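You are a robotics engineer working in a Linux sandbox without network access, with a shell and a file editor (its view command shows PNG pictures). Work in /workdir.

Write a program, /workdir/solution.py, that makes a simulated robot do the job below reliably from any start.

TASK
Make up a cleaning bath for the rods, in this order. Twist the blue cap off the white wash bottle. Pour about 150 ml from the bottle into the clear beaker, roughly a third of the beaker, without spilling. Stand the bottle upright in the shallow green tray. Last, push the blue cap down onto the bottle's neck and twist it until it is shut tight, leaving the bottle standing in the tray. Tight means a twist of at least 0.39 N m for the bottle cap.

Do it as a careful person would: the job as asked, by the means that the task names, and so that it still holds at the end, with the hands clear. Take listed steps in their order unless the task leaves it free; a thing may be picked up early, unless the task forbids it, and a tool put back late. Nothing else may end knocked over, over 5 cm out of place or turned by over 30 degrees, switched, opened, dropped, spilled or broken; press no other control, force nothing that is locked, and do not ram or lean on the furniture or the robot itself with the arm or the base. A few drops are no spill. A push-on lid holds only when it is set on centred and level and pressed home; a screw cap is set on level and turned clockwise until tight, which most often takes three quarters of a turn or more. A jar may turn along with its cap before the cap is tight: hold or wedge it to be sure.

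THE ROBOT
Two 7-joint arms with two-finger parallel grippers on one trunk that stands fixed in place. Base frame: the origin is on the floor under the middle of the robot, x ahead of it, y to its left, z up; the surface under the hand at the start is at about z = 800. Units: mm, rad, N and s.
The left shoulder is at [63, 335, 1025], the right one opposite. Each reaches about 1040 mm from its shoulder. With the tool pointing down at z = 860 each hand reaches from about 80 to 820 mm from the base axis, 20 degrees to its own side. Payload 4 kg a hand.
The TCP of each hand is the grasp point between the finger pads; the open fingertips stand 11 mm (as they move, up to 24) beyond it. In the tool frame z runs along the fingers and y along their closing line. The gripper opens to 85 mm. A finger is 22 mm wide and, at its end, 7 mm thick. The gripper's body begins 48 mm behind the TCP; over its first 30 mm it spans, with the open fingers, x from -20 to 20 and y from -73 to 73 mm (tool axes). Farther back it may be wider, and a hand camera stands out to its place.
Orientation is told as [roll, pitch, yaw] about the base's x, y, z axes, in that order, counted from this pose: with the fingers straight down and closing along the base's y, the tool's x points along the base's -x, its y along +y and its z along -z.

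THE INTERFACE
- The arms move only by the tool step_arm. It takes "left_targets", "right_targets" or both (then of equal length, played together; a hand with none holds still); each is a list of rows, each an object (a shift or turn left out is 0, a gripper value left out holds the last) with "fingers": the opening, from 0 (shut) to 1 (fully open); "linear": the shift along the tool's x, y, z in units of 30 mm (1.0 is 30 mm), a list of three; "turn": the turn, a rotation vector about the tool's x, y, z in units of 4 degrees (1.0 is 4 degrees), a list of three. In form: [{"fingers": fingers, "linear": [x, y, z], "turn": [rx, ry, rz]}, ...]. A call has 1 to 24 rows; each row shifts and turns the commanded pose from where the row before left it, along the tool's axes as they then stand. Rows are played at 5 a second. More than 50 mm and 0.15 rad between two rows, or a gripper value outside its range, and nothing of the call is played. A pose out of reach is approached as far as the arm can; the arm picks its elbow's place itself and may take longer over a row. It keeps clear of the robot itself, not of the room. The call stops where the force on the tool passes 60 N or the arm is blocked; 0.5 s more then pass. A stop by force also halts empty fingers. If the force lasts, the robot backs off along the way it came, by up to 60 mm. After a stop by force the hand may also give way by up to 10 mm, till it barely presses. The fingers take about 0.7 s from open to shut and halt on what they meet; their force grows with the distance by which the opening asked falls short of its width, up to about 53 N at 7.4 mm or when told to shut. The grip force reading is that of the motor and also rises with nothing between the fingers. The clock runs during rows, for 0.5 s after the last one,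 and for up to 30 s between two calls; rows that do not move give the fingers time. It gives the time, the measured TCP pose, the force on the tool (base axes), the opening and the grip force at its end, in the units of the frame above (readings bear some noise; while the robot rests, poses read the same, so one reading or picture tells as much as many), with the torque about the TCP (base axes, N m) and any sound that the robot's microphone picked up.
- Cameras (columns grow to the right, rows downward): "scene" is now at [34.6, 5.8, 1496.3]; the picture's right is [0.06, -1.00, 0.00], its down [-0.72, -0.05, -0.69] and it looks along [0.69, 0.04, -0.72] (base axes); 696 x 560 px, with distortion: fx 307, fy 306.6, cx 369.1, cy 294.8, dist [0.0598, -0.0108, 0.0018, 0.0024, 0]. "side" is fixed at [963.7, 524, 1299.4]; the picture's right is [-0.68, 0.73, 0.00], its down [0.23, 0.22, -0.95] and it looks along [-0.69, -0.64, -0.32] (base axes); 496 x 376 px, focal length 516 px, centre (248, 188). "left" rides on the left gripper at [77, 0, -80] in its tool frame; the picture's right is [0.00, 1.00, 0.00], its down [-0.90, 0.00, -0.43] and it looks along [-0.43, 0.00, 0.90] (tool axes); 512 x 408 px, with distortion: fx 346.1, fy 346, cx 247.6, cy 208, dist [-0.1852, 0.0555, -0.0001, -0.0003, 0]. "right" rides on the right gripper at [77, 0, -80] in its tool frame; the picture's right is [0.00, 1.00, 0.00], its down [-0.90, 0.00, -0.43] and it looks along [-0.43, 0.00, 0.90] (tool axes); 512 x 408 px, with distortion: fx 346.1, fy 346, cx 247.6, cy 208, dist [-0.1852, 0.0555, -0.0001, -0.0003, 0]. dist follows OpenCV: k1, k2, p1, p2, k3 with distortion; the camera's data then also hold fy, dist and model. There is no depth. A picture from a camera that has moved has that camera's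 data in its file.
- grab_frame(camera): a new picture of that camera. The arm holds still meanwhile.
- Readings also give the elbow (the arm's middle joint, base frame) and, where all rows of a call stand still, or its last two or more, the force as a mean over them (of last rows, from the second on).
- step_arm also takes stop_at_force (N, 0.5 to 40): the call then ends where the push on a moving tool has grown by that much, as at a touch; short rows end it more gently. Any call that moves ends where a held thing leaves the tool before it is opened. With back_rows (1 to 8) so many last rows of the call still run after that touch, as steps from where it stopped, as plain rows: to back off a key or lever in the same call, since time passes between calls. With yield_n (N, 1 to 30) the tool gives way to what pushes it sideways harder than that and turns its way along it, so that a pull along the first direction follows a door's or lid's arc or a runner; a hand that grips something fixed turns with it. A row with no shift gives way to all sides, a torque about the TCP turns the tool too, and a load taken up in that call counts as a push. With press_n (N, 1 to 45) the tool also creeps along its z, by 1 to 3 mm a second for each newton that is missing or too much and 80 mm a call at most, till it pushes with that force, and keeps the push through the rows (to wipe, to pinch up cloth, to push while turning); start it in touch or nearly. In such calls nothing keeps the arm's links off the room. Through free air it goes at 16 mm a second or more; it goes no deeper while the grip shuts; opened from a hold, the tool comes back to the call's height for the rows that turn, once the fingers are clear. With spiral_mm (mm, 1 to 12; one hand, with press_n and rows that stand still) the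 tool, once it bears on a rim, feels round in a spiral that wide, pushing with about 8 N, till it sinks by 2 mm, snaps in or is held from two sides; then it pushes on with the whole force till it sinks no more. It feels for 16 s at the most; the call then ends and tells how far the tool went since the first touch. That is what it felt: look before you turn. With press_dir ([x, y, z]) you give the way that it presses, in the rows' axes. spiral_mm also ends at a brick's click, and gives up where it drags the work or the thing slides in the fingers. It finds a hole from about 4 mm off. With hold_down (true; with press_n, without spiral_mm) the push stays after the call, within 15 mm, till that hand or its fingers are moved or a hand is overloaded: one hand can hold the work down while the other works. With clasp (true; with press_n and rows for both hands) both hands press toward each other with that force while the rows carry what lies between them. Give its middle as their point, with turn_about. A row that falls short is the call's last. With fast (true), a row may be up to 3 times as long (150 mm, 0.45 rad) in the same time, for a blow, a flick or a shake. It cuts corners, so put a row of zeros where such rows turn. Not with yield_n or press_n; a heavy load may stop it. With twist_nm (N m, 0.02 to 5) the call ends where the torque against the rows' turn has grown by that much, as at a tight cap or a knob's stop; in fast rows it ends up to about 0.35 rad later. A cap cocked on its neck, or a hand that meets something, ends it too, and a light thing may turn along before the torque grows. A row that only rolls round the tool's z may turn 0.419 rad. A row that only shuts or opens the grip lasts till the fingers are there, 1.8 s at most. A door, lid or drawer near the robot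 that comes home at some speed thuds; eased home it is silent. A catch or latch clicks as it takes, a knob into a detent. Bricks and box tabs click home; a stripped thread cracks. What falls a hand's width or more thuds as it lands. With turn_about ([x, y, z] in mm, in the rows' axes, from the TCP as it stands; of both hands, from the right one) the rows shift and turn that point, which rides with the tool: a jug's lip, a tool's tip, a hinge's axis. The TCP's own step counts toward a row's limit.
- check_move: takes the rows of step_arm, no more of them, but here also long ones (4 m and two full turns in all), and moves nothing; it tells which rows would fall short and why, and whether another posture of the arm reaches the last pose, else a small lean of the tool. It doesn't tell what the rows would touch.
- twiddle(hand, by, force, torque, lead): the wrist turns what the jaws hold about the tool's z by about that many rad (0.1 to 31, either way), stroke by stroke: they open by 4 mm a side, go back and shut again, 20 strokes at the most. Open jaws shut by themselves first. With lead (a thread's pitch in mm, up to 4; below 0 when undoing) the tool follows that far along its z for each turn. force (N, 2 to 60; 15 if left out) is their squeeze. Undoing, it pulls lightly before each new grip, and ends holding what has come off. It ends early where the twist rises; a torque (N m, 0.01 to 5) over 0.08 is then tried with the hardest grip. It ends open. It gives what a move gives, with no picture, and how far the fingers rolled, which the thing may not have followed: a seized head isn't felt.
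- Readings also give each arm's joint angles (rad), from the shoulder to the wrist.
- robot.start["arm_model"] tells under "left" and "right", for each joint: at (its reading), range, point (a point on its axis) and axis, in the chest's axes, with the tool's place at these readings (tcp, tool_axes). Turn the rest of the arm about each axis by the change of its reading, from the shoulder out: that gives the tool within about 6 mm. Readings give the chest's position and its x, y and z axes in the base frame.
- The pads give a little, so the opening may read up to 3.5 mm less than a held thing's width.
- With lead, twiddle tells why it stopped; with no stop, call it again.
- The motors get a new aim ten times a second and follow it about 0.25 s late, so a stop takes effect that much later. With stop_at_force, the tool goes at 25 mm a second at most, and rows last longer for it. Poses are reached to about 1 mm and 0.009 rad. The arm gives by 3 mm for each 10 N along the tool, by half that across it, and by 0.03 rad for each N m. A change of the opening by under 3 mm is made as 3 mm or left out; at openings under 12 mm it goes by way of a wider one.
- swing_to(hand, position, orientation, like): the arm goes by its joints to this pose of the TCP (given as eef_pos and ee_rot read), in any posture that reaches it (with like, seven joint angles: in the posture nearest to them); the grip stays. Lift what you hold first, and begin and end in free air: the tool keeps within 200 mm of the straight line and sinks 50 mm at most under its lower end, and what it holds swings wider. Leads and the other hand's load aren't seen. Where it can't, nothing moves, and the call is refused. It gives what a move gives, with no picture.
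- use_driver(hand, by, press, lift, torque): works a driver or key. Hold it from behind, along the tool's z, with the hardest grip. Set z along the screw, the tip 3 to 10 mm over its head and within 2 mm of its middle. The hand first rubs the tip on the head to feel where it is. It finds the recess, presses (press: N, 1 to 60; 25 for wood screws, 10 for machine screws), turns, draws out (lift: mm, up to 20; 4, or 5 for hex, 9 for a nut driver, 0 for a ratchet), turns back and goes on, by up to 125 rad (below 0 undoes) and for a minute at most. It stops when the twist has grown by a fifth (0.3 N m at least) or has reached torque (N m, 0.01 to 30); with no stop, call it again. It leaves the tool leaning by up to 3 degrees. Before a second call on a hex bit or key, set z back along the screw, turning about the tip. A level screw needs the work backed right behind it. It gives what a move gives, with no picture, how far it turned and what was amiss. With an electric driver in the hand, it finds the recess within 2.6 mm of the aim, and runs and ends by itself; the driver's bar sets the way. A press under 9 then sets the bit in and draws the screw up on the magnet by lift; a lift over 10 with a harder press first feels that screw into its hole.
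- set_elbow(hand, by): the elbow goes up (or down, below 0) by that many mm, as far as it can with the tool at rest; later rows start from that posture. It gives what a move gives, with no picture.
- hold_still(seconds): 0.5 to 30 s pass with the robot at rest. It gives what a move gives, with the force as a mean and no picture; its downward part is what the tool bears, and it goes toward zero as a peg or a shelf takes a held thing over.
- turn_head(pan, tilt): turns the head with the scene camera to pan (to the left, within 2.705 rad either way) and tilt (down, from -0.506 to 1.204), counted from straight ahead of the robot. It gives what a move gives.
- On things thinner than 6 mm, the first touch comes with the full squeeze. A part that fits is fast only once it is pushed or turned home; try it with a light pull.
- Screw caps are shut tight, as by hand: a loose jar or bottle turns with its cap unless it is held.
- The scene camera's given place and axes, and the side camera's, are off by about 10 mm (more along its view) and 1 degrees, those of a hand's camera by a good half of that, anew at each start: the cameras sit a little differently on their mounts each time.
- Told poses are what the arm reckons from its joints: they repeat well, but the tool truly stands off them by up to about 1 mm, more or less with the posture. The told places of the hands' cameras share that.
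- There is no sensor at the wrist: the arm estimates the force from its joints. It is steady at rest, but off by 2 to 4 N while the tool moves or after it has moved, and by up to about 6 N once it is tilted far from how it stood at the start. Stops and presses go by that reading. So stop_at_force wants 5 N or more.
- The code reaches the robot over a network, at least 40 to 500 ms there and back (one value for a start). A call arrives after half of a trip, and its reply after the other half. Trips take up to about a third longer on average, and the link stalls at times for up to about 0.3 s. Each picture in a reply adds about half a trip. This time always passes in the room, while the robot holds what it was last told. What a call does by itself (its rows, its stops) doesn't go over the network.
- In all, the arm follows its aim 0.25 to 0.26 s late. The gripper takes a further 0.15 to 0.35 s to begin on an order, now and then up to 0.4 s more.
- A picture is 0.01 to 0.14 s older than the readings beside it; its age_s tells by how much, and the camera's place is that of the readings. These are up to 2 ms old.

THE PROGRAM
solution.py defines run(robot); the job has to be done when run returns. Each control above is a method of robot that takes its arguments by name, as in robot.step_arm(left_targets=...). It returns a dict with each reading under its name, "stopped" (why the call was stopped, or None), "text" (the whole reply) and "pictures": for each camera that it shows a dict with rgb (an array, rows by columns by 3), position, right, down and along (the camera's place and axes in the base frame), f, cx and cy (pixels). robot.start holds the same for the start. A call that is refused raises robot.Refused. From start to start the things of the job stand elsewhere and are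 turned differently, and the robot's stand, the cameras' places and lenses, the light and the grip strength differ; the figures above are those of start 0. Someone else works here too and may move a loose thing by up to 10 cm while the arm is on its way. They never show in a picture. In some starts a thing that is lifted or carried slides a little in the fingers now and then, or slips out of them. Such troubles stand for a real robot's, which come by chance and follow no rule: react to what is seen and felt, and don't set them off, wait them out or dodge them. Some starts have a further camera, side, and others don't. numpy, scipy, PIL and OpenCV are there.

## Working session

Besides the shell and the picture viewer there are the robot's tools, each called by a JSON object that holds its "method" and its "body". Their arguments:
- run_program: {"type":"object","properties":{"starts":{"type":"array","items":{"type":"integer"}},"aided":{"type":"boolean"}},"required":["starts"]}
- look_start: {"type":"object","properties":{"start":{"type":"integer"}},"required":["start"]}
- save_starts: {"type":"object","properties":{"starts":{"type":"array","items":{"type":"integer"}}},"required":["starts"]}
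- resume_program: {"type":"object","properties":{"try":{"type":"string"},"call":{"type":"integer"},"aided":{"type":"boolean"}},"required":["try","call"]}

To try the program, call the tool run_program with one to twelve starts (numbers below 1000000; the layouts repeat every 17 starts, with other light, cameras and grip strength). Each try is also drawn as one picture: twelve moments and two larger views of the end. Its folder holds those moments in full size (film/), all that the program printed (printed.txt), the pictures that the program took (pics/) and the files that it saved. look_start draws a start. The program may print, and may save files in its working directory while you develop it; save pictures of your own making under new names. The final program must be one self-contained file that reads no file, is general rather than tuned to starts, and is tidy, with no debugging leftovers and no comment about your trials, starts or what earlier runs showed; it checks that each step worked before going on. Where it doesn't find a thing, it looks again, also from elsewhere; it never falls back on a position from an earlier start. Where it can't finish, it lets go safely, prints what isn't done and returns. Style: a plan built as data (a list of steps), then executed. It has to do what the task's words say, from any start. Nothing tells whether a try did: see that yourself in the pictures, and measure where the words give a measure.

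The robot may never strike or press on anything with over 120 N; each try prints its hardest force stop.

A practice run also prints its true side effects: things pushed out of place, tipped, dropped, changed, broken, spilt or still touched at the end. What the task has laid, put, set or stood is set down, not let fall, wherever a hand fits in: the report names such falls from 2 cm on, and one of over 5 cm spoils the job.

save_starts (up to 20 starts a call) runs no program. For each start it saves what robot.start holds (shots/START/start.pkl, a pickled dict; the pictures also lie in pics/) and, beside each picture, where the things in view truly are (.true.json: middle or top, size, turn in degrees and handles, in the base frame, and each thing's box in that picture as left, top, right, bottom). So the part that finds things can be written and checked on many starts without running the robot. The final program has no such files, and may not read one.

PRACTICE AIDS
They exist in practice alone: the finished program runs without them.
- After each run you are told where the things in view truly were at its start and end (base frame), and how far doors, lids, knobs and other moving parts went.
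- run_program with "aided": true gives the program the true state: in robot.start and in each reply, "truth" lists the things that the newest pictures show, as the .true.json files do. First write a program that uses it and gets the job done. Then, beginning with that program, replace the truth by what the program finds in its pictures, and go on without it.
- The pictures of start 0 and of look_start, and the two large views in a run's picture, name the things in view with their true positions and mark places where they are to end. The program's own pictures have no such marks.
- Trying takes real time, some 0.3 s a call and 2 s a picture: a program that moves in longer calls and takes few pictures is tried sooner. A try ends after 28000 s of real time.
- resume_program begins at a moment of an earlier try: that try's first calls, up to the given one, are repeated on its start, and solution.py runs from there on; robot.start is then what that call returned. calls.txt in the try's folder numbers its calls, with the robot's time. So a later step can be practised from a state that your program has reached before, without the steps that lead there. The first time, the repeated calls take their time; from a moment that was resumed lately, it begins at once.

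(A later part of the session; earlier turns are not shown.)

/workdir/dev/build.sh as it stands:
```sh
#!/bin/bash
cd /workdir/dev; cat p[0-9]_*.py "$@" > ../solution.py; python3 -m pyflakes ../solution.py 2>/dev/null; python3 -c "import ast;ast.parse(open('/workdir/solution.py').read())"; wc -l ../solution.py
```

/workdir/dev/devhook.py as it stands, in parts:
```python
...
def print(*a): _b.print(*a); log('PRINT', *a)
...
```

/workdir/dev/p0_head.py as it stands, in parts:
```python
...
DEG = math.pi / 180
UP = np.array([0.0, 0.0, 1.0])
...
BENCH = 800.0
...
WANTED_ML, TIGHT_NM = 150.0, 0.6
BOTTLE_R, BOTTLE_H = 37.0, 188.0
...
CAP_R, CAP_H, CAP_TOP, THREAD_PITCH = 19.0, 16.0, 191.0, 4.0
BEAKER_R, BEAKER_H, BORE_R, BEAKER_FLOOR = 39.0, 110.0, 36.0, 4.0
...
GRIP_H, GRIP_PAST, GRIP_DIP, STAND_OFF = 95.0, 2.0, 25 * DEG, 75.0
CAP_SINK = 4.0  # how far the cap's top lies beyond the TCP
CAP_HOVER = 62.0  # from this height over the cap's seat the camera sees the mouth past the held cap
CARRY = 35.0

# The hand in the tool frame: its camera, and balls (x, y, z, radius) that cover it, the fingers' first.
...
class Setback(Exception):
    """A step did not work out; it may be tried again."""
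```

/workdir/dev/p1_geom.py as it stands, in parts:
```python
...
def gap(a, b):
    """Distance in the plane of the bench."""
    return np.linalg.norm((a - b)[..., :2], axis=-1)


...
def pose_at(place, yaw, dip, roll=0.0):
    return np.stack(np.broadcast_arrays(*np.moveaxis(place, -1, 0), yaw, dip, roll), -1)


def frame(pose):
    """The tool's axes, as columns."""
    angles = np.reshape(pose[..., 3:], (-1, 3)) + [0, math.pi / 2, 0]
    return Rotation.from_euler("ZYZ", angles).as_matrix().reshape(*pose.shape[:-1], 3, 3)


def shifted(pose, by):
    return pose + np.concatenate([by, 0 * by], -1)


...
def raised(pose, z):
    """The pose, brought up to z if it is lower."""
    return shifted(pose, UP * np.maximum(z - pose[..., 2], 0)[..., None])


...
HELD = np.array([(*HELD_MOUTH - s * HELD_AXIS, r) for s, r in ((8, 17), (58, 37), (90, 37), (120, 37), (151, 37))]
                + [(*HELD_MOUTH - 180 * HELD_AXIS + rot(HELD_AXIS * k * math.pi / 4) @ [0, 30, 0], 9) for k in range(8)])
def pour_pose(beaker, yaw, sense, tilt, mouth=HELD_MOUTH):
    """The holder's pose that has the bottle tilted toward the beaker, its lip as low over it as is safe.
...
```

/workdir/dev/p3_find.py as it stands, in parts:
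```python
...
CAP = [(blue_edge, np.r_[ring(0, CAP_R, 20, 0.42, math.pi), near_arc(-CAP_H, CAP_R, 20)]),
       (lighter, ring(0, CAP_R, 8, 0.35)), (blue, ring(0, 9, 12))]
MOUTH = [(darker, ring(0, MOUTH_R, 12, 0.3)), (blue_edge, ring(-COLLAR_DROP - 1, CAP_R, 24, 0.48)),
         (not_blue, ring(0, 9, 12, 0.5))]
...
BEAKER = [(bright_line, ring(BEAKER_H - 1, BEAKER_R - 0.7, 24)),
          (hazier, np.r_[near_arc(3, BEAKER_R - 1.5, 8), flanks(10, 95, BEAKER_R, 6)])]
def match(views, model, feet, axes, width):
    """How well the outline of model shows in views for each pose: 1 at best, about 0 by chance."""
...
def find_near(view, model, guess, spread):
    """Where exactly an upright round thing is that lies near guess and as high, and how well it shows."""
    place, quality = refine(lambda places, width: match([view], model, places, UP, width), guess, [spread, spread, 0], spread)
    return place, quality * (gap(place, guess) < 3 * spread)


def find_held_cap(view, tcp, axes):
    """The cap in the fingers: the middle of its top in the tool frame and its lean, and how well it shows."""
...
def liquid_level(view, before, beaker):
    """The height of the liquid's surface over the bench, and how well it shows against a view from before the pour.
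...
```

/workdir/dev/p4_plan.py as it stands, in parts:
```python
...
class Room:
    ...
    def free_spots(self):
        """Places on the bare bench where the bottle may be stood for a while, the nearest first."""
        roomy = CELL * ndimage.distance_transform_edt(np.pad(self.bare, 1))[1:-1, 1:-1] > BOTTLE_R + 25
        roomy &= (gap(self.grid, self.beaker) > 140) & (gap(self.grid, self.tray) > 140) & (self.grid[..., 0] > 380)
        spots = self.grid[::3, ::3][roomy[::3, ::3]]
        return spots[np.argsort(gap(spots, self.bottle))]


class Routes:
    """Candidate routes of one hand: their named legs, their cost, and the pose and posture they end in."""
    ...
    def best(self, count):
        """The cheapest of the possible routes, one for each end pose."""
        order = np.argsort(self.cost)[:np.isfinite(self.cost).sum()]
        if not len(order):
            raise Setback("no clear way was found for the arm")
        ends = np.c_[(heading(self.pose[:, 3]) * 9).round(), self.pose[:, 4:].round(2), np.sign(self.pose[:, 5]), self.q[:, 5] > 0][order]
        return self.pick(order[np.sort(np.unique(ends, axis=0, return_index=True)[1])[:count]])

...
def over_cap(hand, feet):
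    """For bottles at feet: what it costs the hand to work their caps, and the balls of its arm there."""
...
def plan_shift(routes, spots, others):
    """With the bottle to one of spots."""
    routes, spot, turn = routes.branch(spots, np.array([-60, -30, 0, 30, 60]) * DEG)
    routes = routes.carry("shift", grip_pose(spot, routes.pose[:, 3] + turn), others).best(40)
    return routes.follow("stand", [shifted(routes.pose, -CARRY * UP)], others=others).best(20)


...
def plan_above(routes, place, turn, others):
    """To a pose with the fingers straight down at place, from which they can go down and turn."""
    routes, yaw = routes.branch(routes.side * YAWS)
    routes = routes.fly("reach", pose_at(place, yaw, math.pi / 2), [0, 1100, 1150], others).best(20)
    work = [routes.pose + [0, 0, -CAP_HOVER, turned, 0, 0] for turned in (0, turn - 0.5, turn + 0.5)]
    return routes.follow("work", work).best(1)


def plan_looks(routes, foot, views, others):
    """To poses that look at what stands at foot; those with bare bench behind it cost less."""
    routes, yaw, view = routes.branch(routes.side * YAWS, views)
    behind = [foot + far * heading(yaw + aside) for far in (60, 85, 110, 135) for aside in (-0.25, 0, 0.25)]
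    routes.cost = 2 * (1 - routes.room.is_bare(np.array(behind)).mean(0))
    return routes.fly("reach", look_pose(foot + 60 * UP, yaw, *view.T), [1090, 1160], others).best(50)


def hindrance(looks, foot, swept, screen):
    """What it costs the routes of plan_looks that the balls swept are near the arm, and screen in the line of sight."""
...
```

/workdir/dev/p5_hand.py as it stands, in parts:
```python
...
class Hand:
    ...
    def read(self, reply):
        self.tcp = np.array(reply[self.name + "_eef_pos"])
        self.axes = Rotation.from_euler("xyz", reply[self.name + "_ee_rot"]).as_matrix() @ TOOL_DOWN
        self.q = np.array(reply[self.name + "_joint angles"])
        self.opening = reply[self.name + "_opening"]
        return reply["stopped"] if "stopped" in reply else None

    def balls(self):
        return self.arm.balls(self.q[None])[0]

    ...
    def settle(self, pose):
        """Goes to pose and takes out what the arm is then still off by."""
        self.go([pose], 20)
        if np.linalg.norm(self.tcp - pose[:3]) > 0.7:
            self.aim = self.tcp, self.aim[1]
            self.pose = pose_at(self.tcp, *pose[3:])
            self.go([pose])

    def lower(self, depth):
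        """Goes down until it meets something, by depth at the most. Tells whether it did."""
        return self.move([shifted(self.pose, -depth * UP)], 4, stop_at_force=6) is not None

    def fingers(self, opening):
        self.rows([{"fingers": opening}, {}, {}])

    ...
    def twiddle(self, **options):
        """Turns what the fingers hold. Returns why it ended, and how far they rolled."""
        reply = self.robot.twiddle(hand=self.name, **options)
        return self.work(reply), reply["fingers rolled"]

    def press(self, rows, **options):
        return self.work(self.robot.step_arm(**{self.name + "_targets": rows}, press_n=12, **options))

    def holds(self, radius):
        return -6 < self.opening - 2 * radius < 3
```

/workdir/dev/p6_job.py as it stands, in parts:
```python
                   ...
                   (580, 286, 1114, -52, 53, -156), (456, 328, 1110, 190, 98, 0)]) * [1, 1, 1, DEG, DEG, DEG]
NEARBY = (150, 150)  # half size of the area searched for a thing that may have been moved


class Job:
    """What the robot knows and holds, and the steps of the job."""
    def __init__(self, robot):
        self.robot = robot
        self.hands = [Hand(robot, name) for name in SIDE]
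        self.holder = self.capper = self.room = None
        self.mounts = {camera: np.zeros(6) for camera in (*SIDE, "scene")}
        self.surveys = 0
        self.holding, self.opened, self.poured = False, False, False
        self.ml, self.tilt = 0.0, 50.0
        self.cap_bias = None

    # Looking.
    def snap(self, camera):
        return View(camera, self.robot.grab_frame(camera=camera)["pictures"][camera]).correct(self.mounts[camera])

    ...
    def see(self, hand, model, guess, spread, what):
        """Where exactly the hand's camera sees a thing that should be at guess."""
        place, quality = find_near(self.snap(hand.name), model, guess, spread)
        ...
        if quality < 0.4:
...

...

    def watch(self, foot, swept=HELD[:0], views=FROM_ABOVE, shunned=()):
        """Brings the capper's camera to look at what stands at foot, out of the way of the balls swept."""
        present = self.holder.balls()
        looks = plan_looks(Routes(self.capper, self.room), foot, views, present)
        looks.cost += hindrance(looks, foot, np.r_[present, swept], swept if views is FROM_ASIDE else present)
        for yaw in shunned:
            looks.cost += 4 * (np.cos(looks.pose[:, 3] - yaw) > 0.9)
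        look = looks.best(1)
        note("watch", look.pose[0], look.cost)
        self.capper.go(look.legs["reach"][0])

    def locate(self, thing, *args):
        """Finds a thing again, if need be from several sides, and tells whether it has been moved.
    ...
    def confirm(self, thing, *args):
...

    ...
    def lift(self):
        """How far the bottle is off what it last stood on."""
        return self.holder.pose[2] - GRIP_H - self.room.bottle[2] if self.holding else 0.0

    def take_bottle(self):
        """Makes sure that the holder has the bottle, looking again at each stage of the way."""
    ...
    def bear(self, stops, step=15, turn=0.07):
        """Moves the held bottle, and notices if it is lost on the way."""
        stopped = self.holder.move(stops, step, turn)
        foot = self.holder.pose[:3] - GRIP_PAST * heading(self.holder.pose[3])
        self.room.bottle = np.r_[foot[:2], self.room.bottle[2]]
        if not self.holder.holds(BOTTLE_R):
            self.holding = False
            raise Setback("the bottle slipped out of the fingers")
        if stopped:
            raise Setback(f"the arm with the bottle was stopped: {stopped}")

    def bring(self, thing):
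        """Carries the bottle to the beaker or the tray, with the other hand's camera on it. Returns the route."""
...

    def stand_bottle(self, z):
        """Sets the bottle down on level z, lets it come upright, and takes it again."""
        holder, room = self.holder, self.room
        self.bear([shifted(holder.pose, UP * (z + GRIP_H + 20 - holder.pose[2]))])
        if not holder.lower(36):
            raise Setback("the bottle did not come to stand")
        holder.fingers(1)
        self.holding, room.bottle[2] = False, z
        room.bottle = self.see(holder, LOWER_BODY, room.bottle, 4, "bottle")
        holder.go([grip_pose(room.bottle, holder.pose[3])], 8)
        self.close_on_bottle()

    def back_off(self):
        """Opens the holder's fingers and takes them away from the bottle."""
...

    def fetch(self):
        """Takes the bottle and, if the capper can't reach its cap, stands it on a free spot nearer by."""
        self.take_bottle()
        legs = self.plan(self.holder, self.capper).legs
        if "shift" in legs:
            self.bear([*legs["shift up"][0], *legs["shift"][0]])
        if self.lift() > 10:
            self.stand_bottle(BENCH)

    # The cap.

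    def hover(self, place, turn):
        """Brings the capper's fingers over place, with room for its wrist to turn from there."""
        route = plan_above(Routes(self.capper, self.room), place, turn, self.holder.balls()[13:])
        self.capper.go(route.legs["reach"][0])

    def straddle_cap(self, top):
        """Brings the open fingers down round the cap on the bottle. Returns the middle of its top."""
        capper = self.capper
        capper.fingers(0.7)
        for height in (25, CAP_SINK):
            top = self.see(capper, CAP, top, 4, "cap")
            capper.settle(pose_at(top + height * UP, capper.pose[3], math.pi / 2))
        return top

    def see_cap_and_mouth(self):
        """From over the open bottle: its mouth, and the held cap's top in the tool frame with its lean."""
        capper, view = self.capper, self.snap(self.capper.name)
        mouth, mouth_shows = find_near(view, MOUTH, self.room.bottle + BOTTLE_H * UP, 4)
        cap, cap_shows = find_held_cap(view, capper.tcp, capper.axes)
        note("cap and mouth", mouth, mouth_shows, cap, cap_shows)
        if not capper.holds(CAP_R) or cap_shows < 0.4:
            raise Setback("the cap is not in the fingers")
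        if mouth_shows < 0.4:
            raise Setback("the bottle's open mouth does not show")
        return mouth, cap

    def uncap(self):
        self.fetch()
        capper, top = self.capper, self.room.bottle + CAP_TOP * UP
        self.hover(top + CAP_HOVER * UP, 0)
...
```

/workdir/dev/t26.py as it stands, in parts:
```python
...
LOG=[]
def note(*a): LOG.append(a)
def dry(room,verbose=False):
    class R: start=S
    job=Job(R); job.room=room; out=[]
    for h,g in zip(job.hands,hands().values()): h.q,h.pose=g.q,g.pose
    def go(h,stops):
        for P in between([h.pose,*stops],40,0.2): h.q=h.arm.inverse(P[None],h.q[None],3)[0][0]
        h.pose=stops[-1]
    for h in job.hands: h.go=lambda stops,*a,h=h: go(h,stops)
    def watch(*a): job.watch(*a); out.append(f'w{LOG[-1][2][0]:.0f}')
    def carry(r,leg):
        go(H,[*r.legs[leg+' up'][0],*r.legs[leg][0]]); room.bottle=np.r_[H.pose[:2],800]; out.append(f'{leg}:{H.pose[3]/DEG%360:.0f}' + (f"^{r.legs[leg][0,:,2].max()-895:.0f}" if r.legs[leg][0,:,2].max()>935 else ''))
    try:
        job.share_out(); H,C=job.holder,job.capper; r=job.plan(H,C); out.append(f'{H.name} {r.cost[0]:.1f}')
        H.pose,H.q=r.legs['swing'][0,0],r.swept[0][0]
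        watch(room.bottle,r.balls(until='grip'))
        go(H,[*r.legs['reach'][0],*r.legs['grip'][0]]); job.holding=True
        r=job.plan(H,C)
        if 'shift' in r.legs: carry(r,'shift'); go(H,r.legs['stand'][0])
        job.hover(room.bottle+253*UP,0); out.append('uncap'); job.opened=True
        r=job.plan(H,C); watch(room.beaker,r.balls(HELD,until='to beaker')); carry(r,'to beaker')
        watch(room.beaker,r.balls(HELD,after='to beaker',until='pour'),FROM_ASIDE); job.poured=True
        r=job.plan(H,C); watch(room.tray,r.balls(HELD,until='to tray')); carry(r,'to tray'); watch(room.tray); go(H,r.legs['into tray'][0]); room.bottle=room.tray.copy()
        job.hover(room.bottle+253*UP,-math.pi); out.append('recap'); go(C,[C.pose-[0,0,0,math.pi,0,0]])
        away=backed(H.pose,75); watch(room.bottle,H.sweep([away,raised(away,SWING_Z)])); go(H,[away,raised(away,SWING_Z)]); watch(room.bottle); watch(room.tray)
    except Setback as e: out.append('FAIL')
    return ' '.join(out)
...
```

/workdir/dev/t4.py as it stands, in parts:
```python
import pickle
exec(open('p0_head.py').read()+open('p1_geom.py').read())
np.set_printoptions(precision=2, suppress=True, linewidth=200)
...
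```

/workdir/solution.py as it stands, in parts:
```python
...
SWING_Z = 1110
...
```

```bash
cd /workdir/dev; python3 - <<'E'
def sub(f,a,b,n=1):
    s=open(f).read(); assert s.count(a)>=1,(f,a); open(f,'w').write(s.replace(a,b) if n==0 else s.replace(a,b,n))
f='p6_job.py'
sub(f,'''NEARBY = (150, 150)  # half size of the area searched for a thing that may have been moved
''','''NEARBY = (150, 150)  # half size of the area searched for a thing that may have been moved
REST = np.array([420.0, 330.0, 1150.0])  # on the left hand's own side
''')
sub(f,'''        self.cap_bias = None
''','''        self.cap_bias = self.mouth = None
        self.turned = 0.0
''')
sub(f,'''    def watch(self, foot, swept=HELD[:0], views=FROM_ABOVE, shunned=()):
        """Brings the capper's camera to look at what stands at foot, out of the way of the balls swept."""
        present = self.holder.balls()
        looks = plan_looks(Routes(self.capper, self.room), foot, views, present)
        looks.cost += hindrance(looks, foot, np.r_[present, swept], swept if views is FROM_ASIDE else present)
        for yaw in shunned:
            looks.cost += 4 * (np.cos(looks.pose[:, 3] - yaw) > 0.9)
        look = looks.best(1)
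        note("watch", look.pose[0], look.cost)
        self.capper.go(look.legs["reach"][0])
''','''    def steer(self, plan):
        """Takes the capper along the route that plan makes, if need be by way of its own side."""
        capper = self.capper
        try:
            route = plan(Routes(capper, self.room))
        except Setback:
            note("by way of rest")
            rest = plan_above(Routes(capper, self.room), REST * [1, capper.side, 1], 0, self.holder.balls())
            capper.go(rest.legs["reach"][0])
            route = plan(Routes(capper, self.room))
        note("steer", route.pose[0], route.cost)
        capper.go(route.legs["reach"][0])

    def watch(self, foot, swept=HELD[:0], views=FROM_ABOVE, shunned=()):
        """Brings the capper's camera to look at what stands at foot, out of the way of the balls swept."""
        present = self.holder.balls()

        def plan(routes):
            looks = plan_looks(routes, foot, views, present)
            looks.cost += hindrance(looks, foot, np.r_[present, swept], swept if views is FROM_ASIDE else present)
            for yaw in shunned:
                looks.cost += 4 * (np.cos(looks.pose[:, 3] - yaw) > 0.9)
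            return looks.best(1)

        self.steer(plan)
''')
sub(f,'''        """How far the bottle is off what it last stood on."""''','''        """How far the bottle is off what lies beneath it."""''')
sub(f,'''        self.room.bottle = np.r_[foot[:2], self.room.bottle[2]]
''','''        self.room.bottle = np.r_[foot[:2], self.room.tray[2] if gap(foot, self.room.tray) < IN_TRAY else BENCH]
''')
sub(f,'''    def stand_bottle(self, z):
        """Sets the bottle down on level z, lets it come upright, and takes it again."""
        holder, room = self.holder, self.room
        self.bear([shifted(holder.pose, UP * (z + GRIP_H + 20 - holder.pose[2]))])
''','''    def stand_bottle(self):
        """Sets the bottle down, lets it come upright, and takes it again."""
        holder, room = self.holder, self.room
        self.bear([shifted(holder.pose, UP * (20 - self.lift()))])
''')
sub(f,'''        self.holding, room.bottle[2] = False, z
''','''        self.holding = False
''')
s=open(f).read()
i=s.index('    def fetch(self):'); 
s=s[:i]+'''    def fetch(self):
        """Takes the bottle and, if the capper can't reach its cap, stands it on a free spot nearer by."""
        self.take_bottle()
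        legs = self.plan(self.holder, self.capper).legs
        if "shift" in legs:
            self.bear([*legs["shift up"][0], *legs["shift"][0]])
        if self.lift() > 10:
            self.stand_bottle()

    # The cap.

    def hover(self, place, turn=0.0):
        """Brings the capper's fingers over place, with room for its wrist to turn from there."""
        self.steer(lambda routes: plan_above(routes, place, turn, self.holder.balls()[13:]))

    def rise(self):
        """Takes the capper straight up from the bottle."""
        upright = pose_at(self.capper.pose[:3], self.capper.pose[3], math.pi / 2)
        self.capper.go([raised(upright, self.room.bottle[2] + CAP_TOP + CAP_HOVER)], 12)

    def straddle_cap(self, top):
        """Brings the open fingers down round the cap on the bottle."""
        capper = self.capper
        capper.fingers(0.7)
        for height in (25, CAP_SINK):
            top = self.see(capper, CAP, top, 4, "cap")
            capper.settle(pose_at(top + height * UP, capper.pose[3], math.pi / 2))

    def see_cap_and_mouth(self):
        """From over the open bottle: its mouth, and the held cap's top in the tool frame with its lean."""
        capper = self.capper
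        for turn in (0, 0.4, -0.8):
            if not capper.holds(CAP_R):
                raise Setback("the cap is not in the fingers")
            capper.go([capper.pose + [0, 0, 0, turn, 0, 0]])
            view = self.snap(capper.name)
            mouth, mouth_shows = find_near(view, MOUTH, self.room.bottle + BOTTLE_H * UP, 4)
            cap, cap_shows = find_held_cap(view, capper.tcp, capper.axes)
            note("cap and mouth", mouth, mouth_shows, cap, cap_shows)
            if min(mouth_shows, cap_shows) > 0.4:
                return mouth, cap
        raise Setback("the cap does not show over the bottle's open mouth")

    def unscrew(self):
        """Undoes the cap that the fingers are round, and lifts it off."""
        if not any("come off" in self.capper.twiddle(by=-12.0, force=50, lead=-THREAD_PITCH)[0] for _ in range(2)):
            raise Setback("the cap did not come off")
        self.opened = True
        self.rise()

    def uncap(self):
        capper = self.capper
        if not self.opened:
            self.fetch()
            top = self.room.bottle + CAP_TOP * UP
            self.hover(top + CAP_HOVER * UP)
            self.straddle_cap(top)
            self.unscrew()
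        mouth, cap = self.see_cap_and_mouth()
        # The cap now hangs level and right over the mouth: what the camera makes of it otherwise is the camera's error.
        self.cap_bias = cap - [(mouth - capper.tcp) @ capper.axes[:, 0], cap[1], CAP_SINK, 0]

    def seat_cap(self):
        """Sets the cap level on the neck, pushes it down, and starts it on its thread with half a turn."""
        capper = self.capper
        self.take_bottle()
        self.hover(self.room.bottle + (CAP_TOP + CAP_HOVER) * UP, -math.pi)
        mouth, cap = self.see_cap_and_mouth()
        *top, lean = cap - self.cap_bias

        def on_rim():
            note("height", (capper.tcp + capper.axes @ top - mouth)[2])
            return (capper.tcp + capper.axes @ top - mouth)[2] > CAP_H - 5

        pose = pose_at(mouth + (CAP_H + 10) * UP, capper.pose[3], math.pi / 2 + lean)
        capper.settle(shifted(pose, -frame(pose) @ top))
        if not capper.lower(CAP_H + 12):
            raise Setback("the cap did not meet the neck")
        capper.press([{}] * 5, **({"spiral_mm": 5} if on_rim() else {}))
        if on_rim():
            raise Setback("the cap rests on the rim of the neck")
        yaw = capper.pose[3]
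        stopped = capper.press([{"turn": [0, 0, 3]}] * 15, twist_nm=TIGHT_NM, turn_about=top)
        self.opened, self.mouth, self.turned = False, mouth, yaw - capper.pose[3]
        note("turned", np.array(top), lean, stopped, self.turned, on_rim())

    def tighten(self):
        """Turns the cap on to the torque. One that binds early sits askew, and is taken off and set anew."""
        capper = self.capper
        if self.opened:
            self.seat_cap()
        self.take_bottle()
        top = self.mouth + (CAP_TOP - BOTTLE_H + 1) * UP
        capper.fingers(0.7)
        self.rise()
        self.hover(top + CAP_HOVER * UP)
        self.straddle_cap(top)
        stopped, turned = capper.twiddle(by=10.0, force=30, torque=TIGHT_NM, lead=THREAD_PITCH)
        self.turned += turned
        note("twiddled", stopped, self.turned)
        if "rose to the torque" not in stopped or self.turned < LEAST_TURN:
            self.unscrew()
            raise Setback("the cap did not run home on its thread")
        capper.fingers(0.7)
        self.rise()
        self.see(capper, CAP, top - UP, 4, "cap")

    # The pour.

    def pour(self):
        """Tilts the bottle by ever smaller steps, till the level in the beaker is right."""
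        holder, room, camera = self.holder, self.room, self.capper.name
        route = self.bring("beaker")
        self.confirm("beaker", route.balls(HELD, after="to beaker", until="pour"), FROM_ASIDE)
        place, yaw, sense = room.beaker, holder.pose[3], np.sign(route.legs["pour"][0, 0, 5])
        before = self.snap(camera)
        beaker, shows = find_near(before, BEAKER, place, 4)
        note("beaker", beaker, shows)
        if shows < 0.3:
            raise Setback("the beaker does not show well enough to read its level")

        def tip(*tilts):
            self.bear([pour_pose(place, yaw, sense, tilt * DEG) for tilt in tilts], 10, 0.06)

        self.tilt -= 5
        tip(0, 20, 40, 50)
        try:
            while self.ml < WANTED_ML - 5:
                self.tilt += np.clip((WANTED_ML - self.ml) / 35, 0.3, 3.0)
                if self.tilt > 104:
                    raise Setback("the bottle gave too little")
                tip(self.tilt)
                self.robot.hold_still(seconds=1.5)
                view = self.snap(camera)
                still = match([view], BEAKER, beaker[None], UP, 0)[0]
                if still < 0.4 * shows:
                    raise Setback("the beaker is not where it was")
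                level, quality = liquid_level(view, before, beaker)
                if quality > 0.3:
                    self.ml = math.pi * BORE_R ** 2 * (level - BEAKER_FLOOR) / 1000
                note("pour", self.tilt, level, quality, self.ml, still)
        finally:
            if self.holding:
                tip(55, 40, 20, 0)
        self.poured = True
        level, quality = liquid_level(self.snap(camera), before, beaker)
        note("poured", level, quality, math.pi * BORE_R ** 2 * (level - BEAKER_FLOOR) / 1000)

    # The tray, and the end.

    def stand_in_tray(self):
        self.bring("tray")
        self.confirm("tray")
        self.stand_bottle()
        self.confirm("tray")

    def finish(self):
        self.back_off()
        self.locate("bottle")
        self.locate("tray")
        note("end", self.room.bottle, self.room.tray)
        if gap(self.room.bottle, self.room.tray) > IN_TRAY:
            self.stand_in_tray()
            raise Setback("the bottle no longer stood in the tray")

    def recover(self):
        """Frees the hands for another try at a step."""
        if self.holder:
            if gap(self.capper.pose, self.room.bottle) < BOTTLE_R:
                if not self.opened:
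                    self.capper.fingers(0.7)
                self.rise()
            if not self.holding:
                self.back_off()
                self.locate("bottle")

    def put_bottle_down(self):
        if self.lift() > 10:
            legs = plan_shift(Routes(self.holder, self.room), self.room.free_spots()[:24:3], self.capper.balls()).legs
            self.bear([*legs["shift up"][0], *legs["shift"][0]])
            self.stand_bottle()
        self.back_off()

    def put_cap_down(self):
        capper, spots = self.capper, self.room.free_spots()
        if self.opened and capper.holds(CAP_R):
            spots = spots[(gap(spots, self.room.bottle) > 150) & (over_cap(capper, spots - CAP_TOP * UP)[0] < 0.5)]
            if not len(spots):
                raise Setback("there is no free spot for the cap")
            self.hover(spots[0] + (CAP_H + CAP_HOVER + 20) * UP)
            capper.lower(CAP_HOVER + 25)
            capper.fingers(0.7)
            capper.go([raised(capper.pose, SWING_Z)], 25)


PLAN = [
    ("look the bench over", Job.survey),
    ("share out the work between the hands", Job.share_out),
    ("twist the cap off the bottle", Job.uncap),
    ("pour 150 ml into the beaker", Job.pour),
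    ("stand the bottle in the tray", Job.stand_in_tray),
    ("push the cap onto the neck", Job.seat_cap),
    ("twist the cap tight", Job.tighten),
    ("take the hands clear", Job.finish),
]
LETTING_GO = [
    ("put the bottle down", Job.put_bottle_down),
    ("put the cap down", Job.put_cap_down),
]


def attempt(job, name, step, tries):
    """Runs a step till it has worked, so many times at the most. Tells whether it has."""
    for again in range(tries):
        try:
            if again:
                job.recover()
            step(job)
            return True
        except (Setback, job.robot.Refused) as setback:
            print(f"{name}: {setback}")
    return False


def run(robot):
    job = Job(robot)
    for index, (name, step) in enumerate(PLAN):
        if not attempt(job, name, step, 6):
            for release in LETTING_GO if job.holder else []:
                attempt(job, *release, 1)
            print("Not done:", "; ".join(name for name, _ in PLAN[index:]))
            return
    print(f"Done, with about {job.ml:.0f} ml in the beaker.")
'''
s=s.replace("self.ml, self.tilt = 0.0, 50.0","self.ml, self.tilt = 0.0, 55.0")
open(f,'w').write(s)
sub('p0_head.py','''CARRY = 35.0
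''','''CARRY = 35.0  # how high the bottle is carried
IN_TRAY = 20.0  # how far the bottle may stand from the tray's middle
LEAST_TURN = 2.5  # a cap that binds sooner is not on its thread
''')
sub('t26.py',"def watch(*a): job.watch(*a); out.append(f'w{LOG[-1][2][0]:.0f}')","def watch(*a): job.watch(*a); out.append(('R' if LOG[-2][0].startswith('by') else '')+f'w{LOG[-1][2][0]:.0f}')")
sub('t26.py',"out.append('recap')","out.append(('R' if LOG[-2][0].startswith('by') else '')+f'recap{LOG[-1][2][0]:.0f}')")
sub('/workdir/lg',"NOTE watch","NOTE steer")
E
head -30 t14.py | cut -c1-200; python3 t26.py 1 16
```

```text
exec(open('/workdir/dev/off.py').read())
class Setback(Exception): pass
class H: pass
S=pickle.load(open('/workdir/shots/0/start.pkl','rb'))
def hands():
    out={}
    for n,k in SIDE.items():
        h=H(); h.name=n; h.side=k; h.arm=Arm(S['arm_model'][n],np.array(S['chest position']))
        h.pose=np.array([456,328*k,1110,190*DEG*k,98*DEG,0]); h.q=h.arm.inverse(h.pose[None],ELBOW_UP,20)[0][0]; out[n]=h
    return out
def room_of(L):
    T=truth(L); G=level_grid(*WORKPLACE,CELL,800); Hh=np.full(G.shape[:2],800.)
    dx=T['carbide rod blank']['centre'][0]-335
    Hh[G[...,0]>{1:830,3:830,7:830,11:830,12:830,15:830,6:730}.get(L,780)]=960; Hh[G[...,1]>215]=800
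    for n,t in T.items():
        if n in('tool wash bottle','bottle cap','cleaning beaker'): continue
        Hh[gap(G,np.array(t['centre'],float))<max(t['size'][:2])*(0.3 if 'brush' in n else 0.55)+5]=960 if 'alum' in n or 'carb' in n else max(824,t['foot_top_z'][1]+10*(t['foot_top_z'][1]>830))
    f=lambda n,z:np.r_[T[n]['centre'][:2],z].astype(float)
    return Room(Hh,f('tool wash bottle',800),f('cleaning beaker',800),f('green rod tray',809) if 'green rod tray' in T else np.array([345,-150,809.]))
if __name__=='__main__':
  hs=hands()
  for L in range(17):
    room=room_of(L)
    for hn,cn in (('left','right'),('right','left')):
        h,c=hs[hn],hs[cn]; t=time.time()
        cost,balls=over_cap(c,np.array([room.bottle,room.tray]))
        msg=f'{L} {hn} cap{cost}'
        if np.isfinite(cost[1]):
          try:
            r=plan_take(Routes(h,room),c.arm.balls(c.q[None])[0]); msg+=f' take {r.cost[0]:.1f}'
1 left 4.8 w1 shift:0 uncap w1 to beaker:30 w0 w1 to tray:45 w4 Rrecap1 w11 w1 w0 12
16 left 6.8 w2 shift:30 uncap w0 to beaker:75 w0 w1 to tray:330 w2 recap4 w5 w3 w3 12
```

```bash
cd /workdir/dev; ./build.sh devhook.py
```

```text
1354 ../solution.py
```

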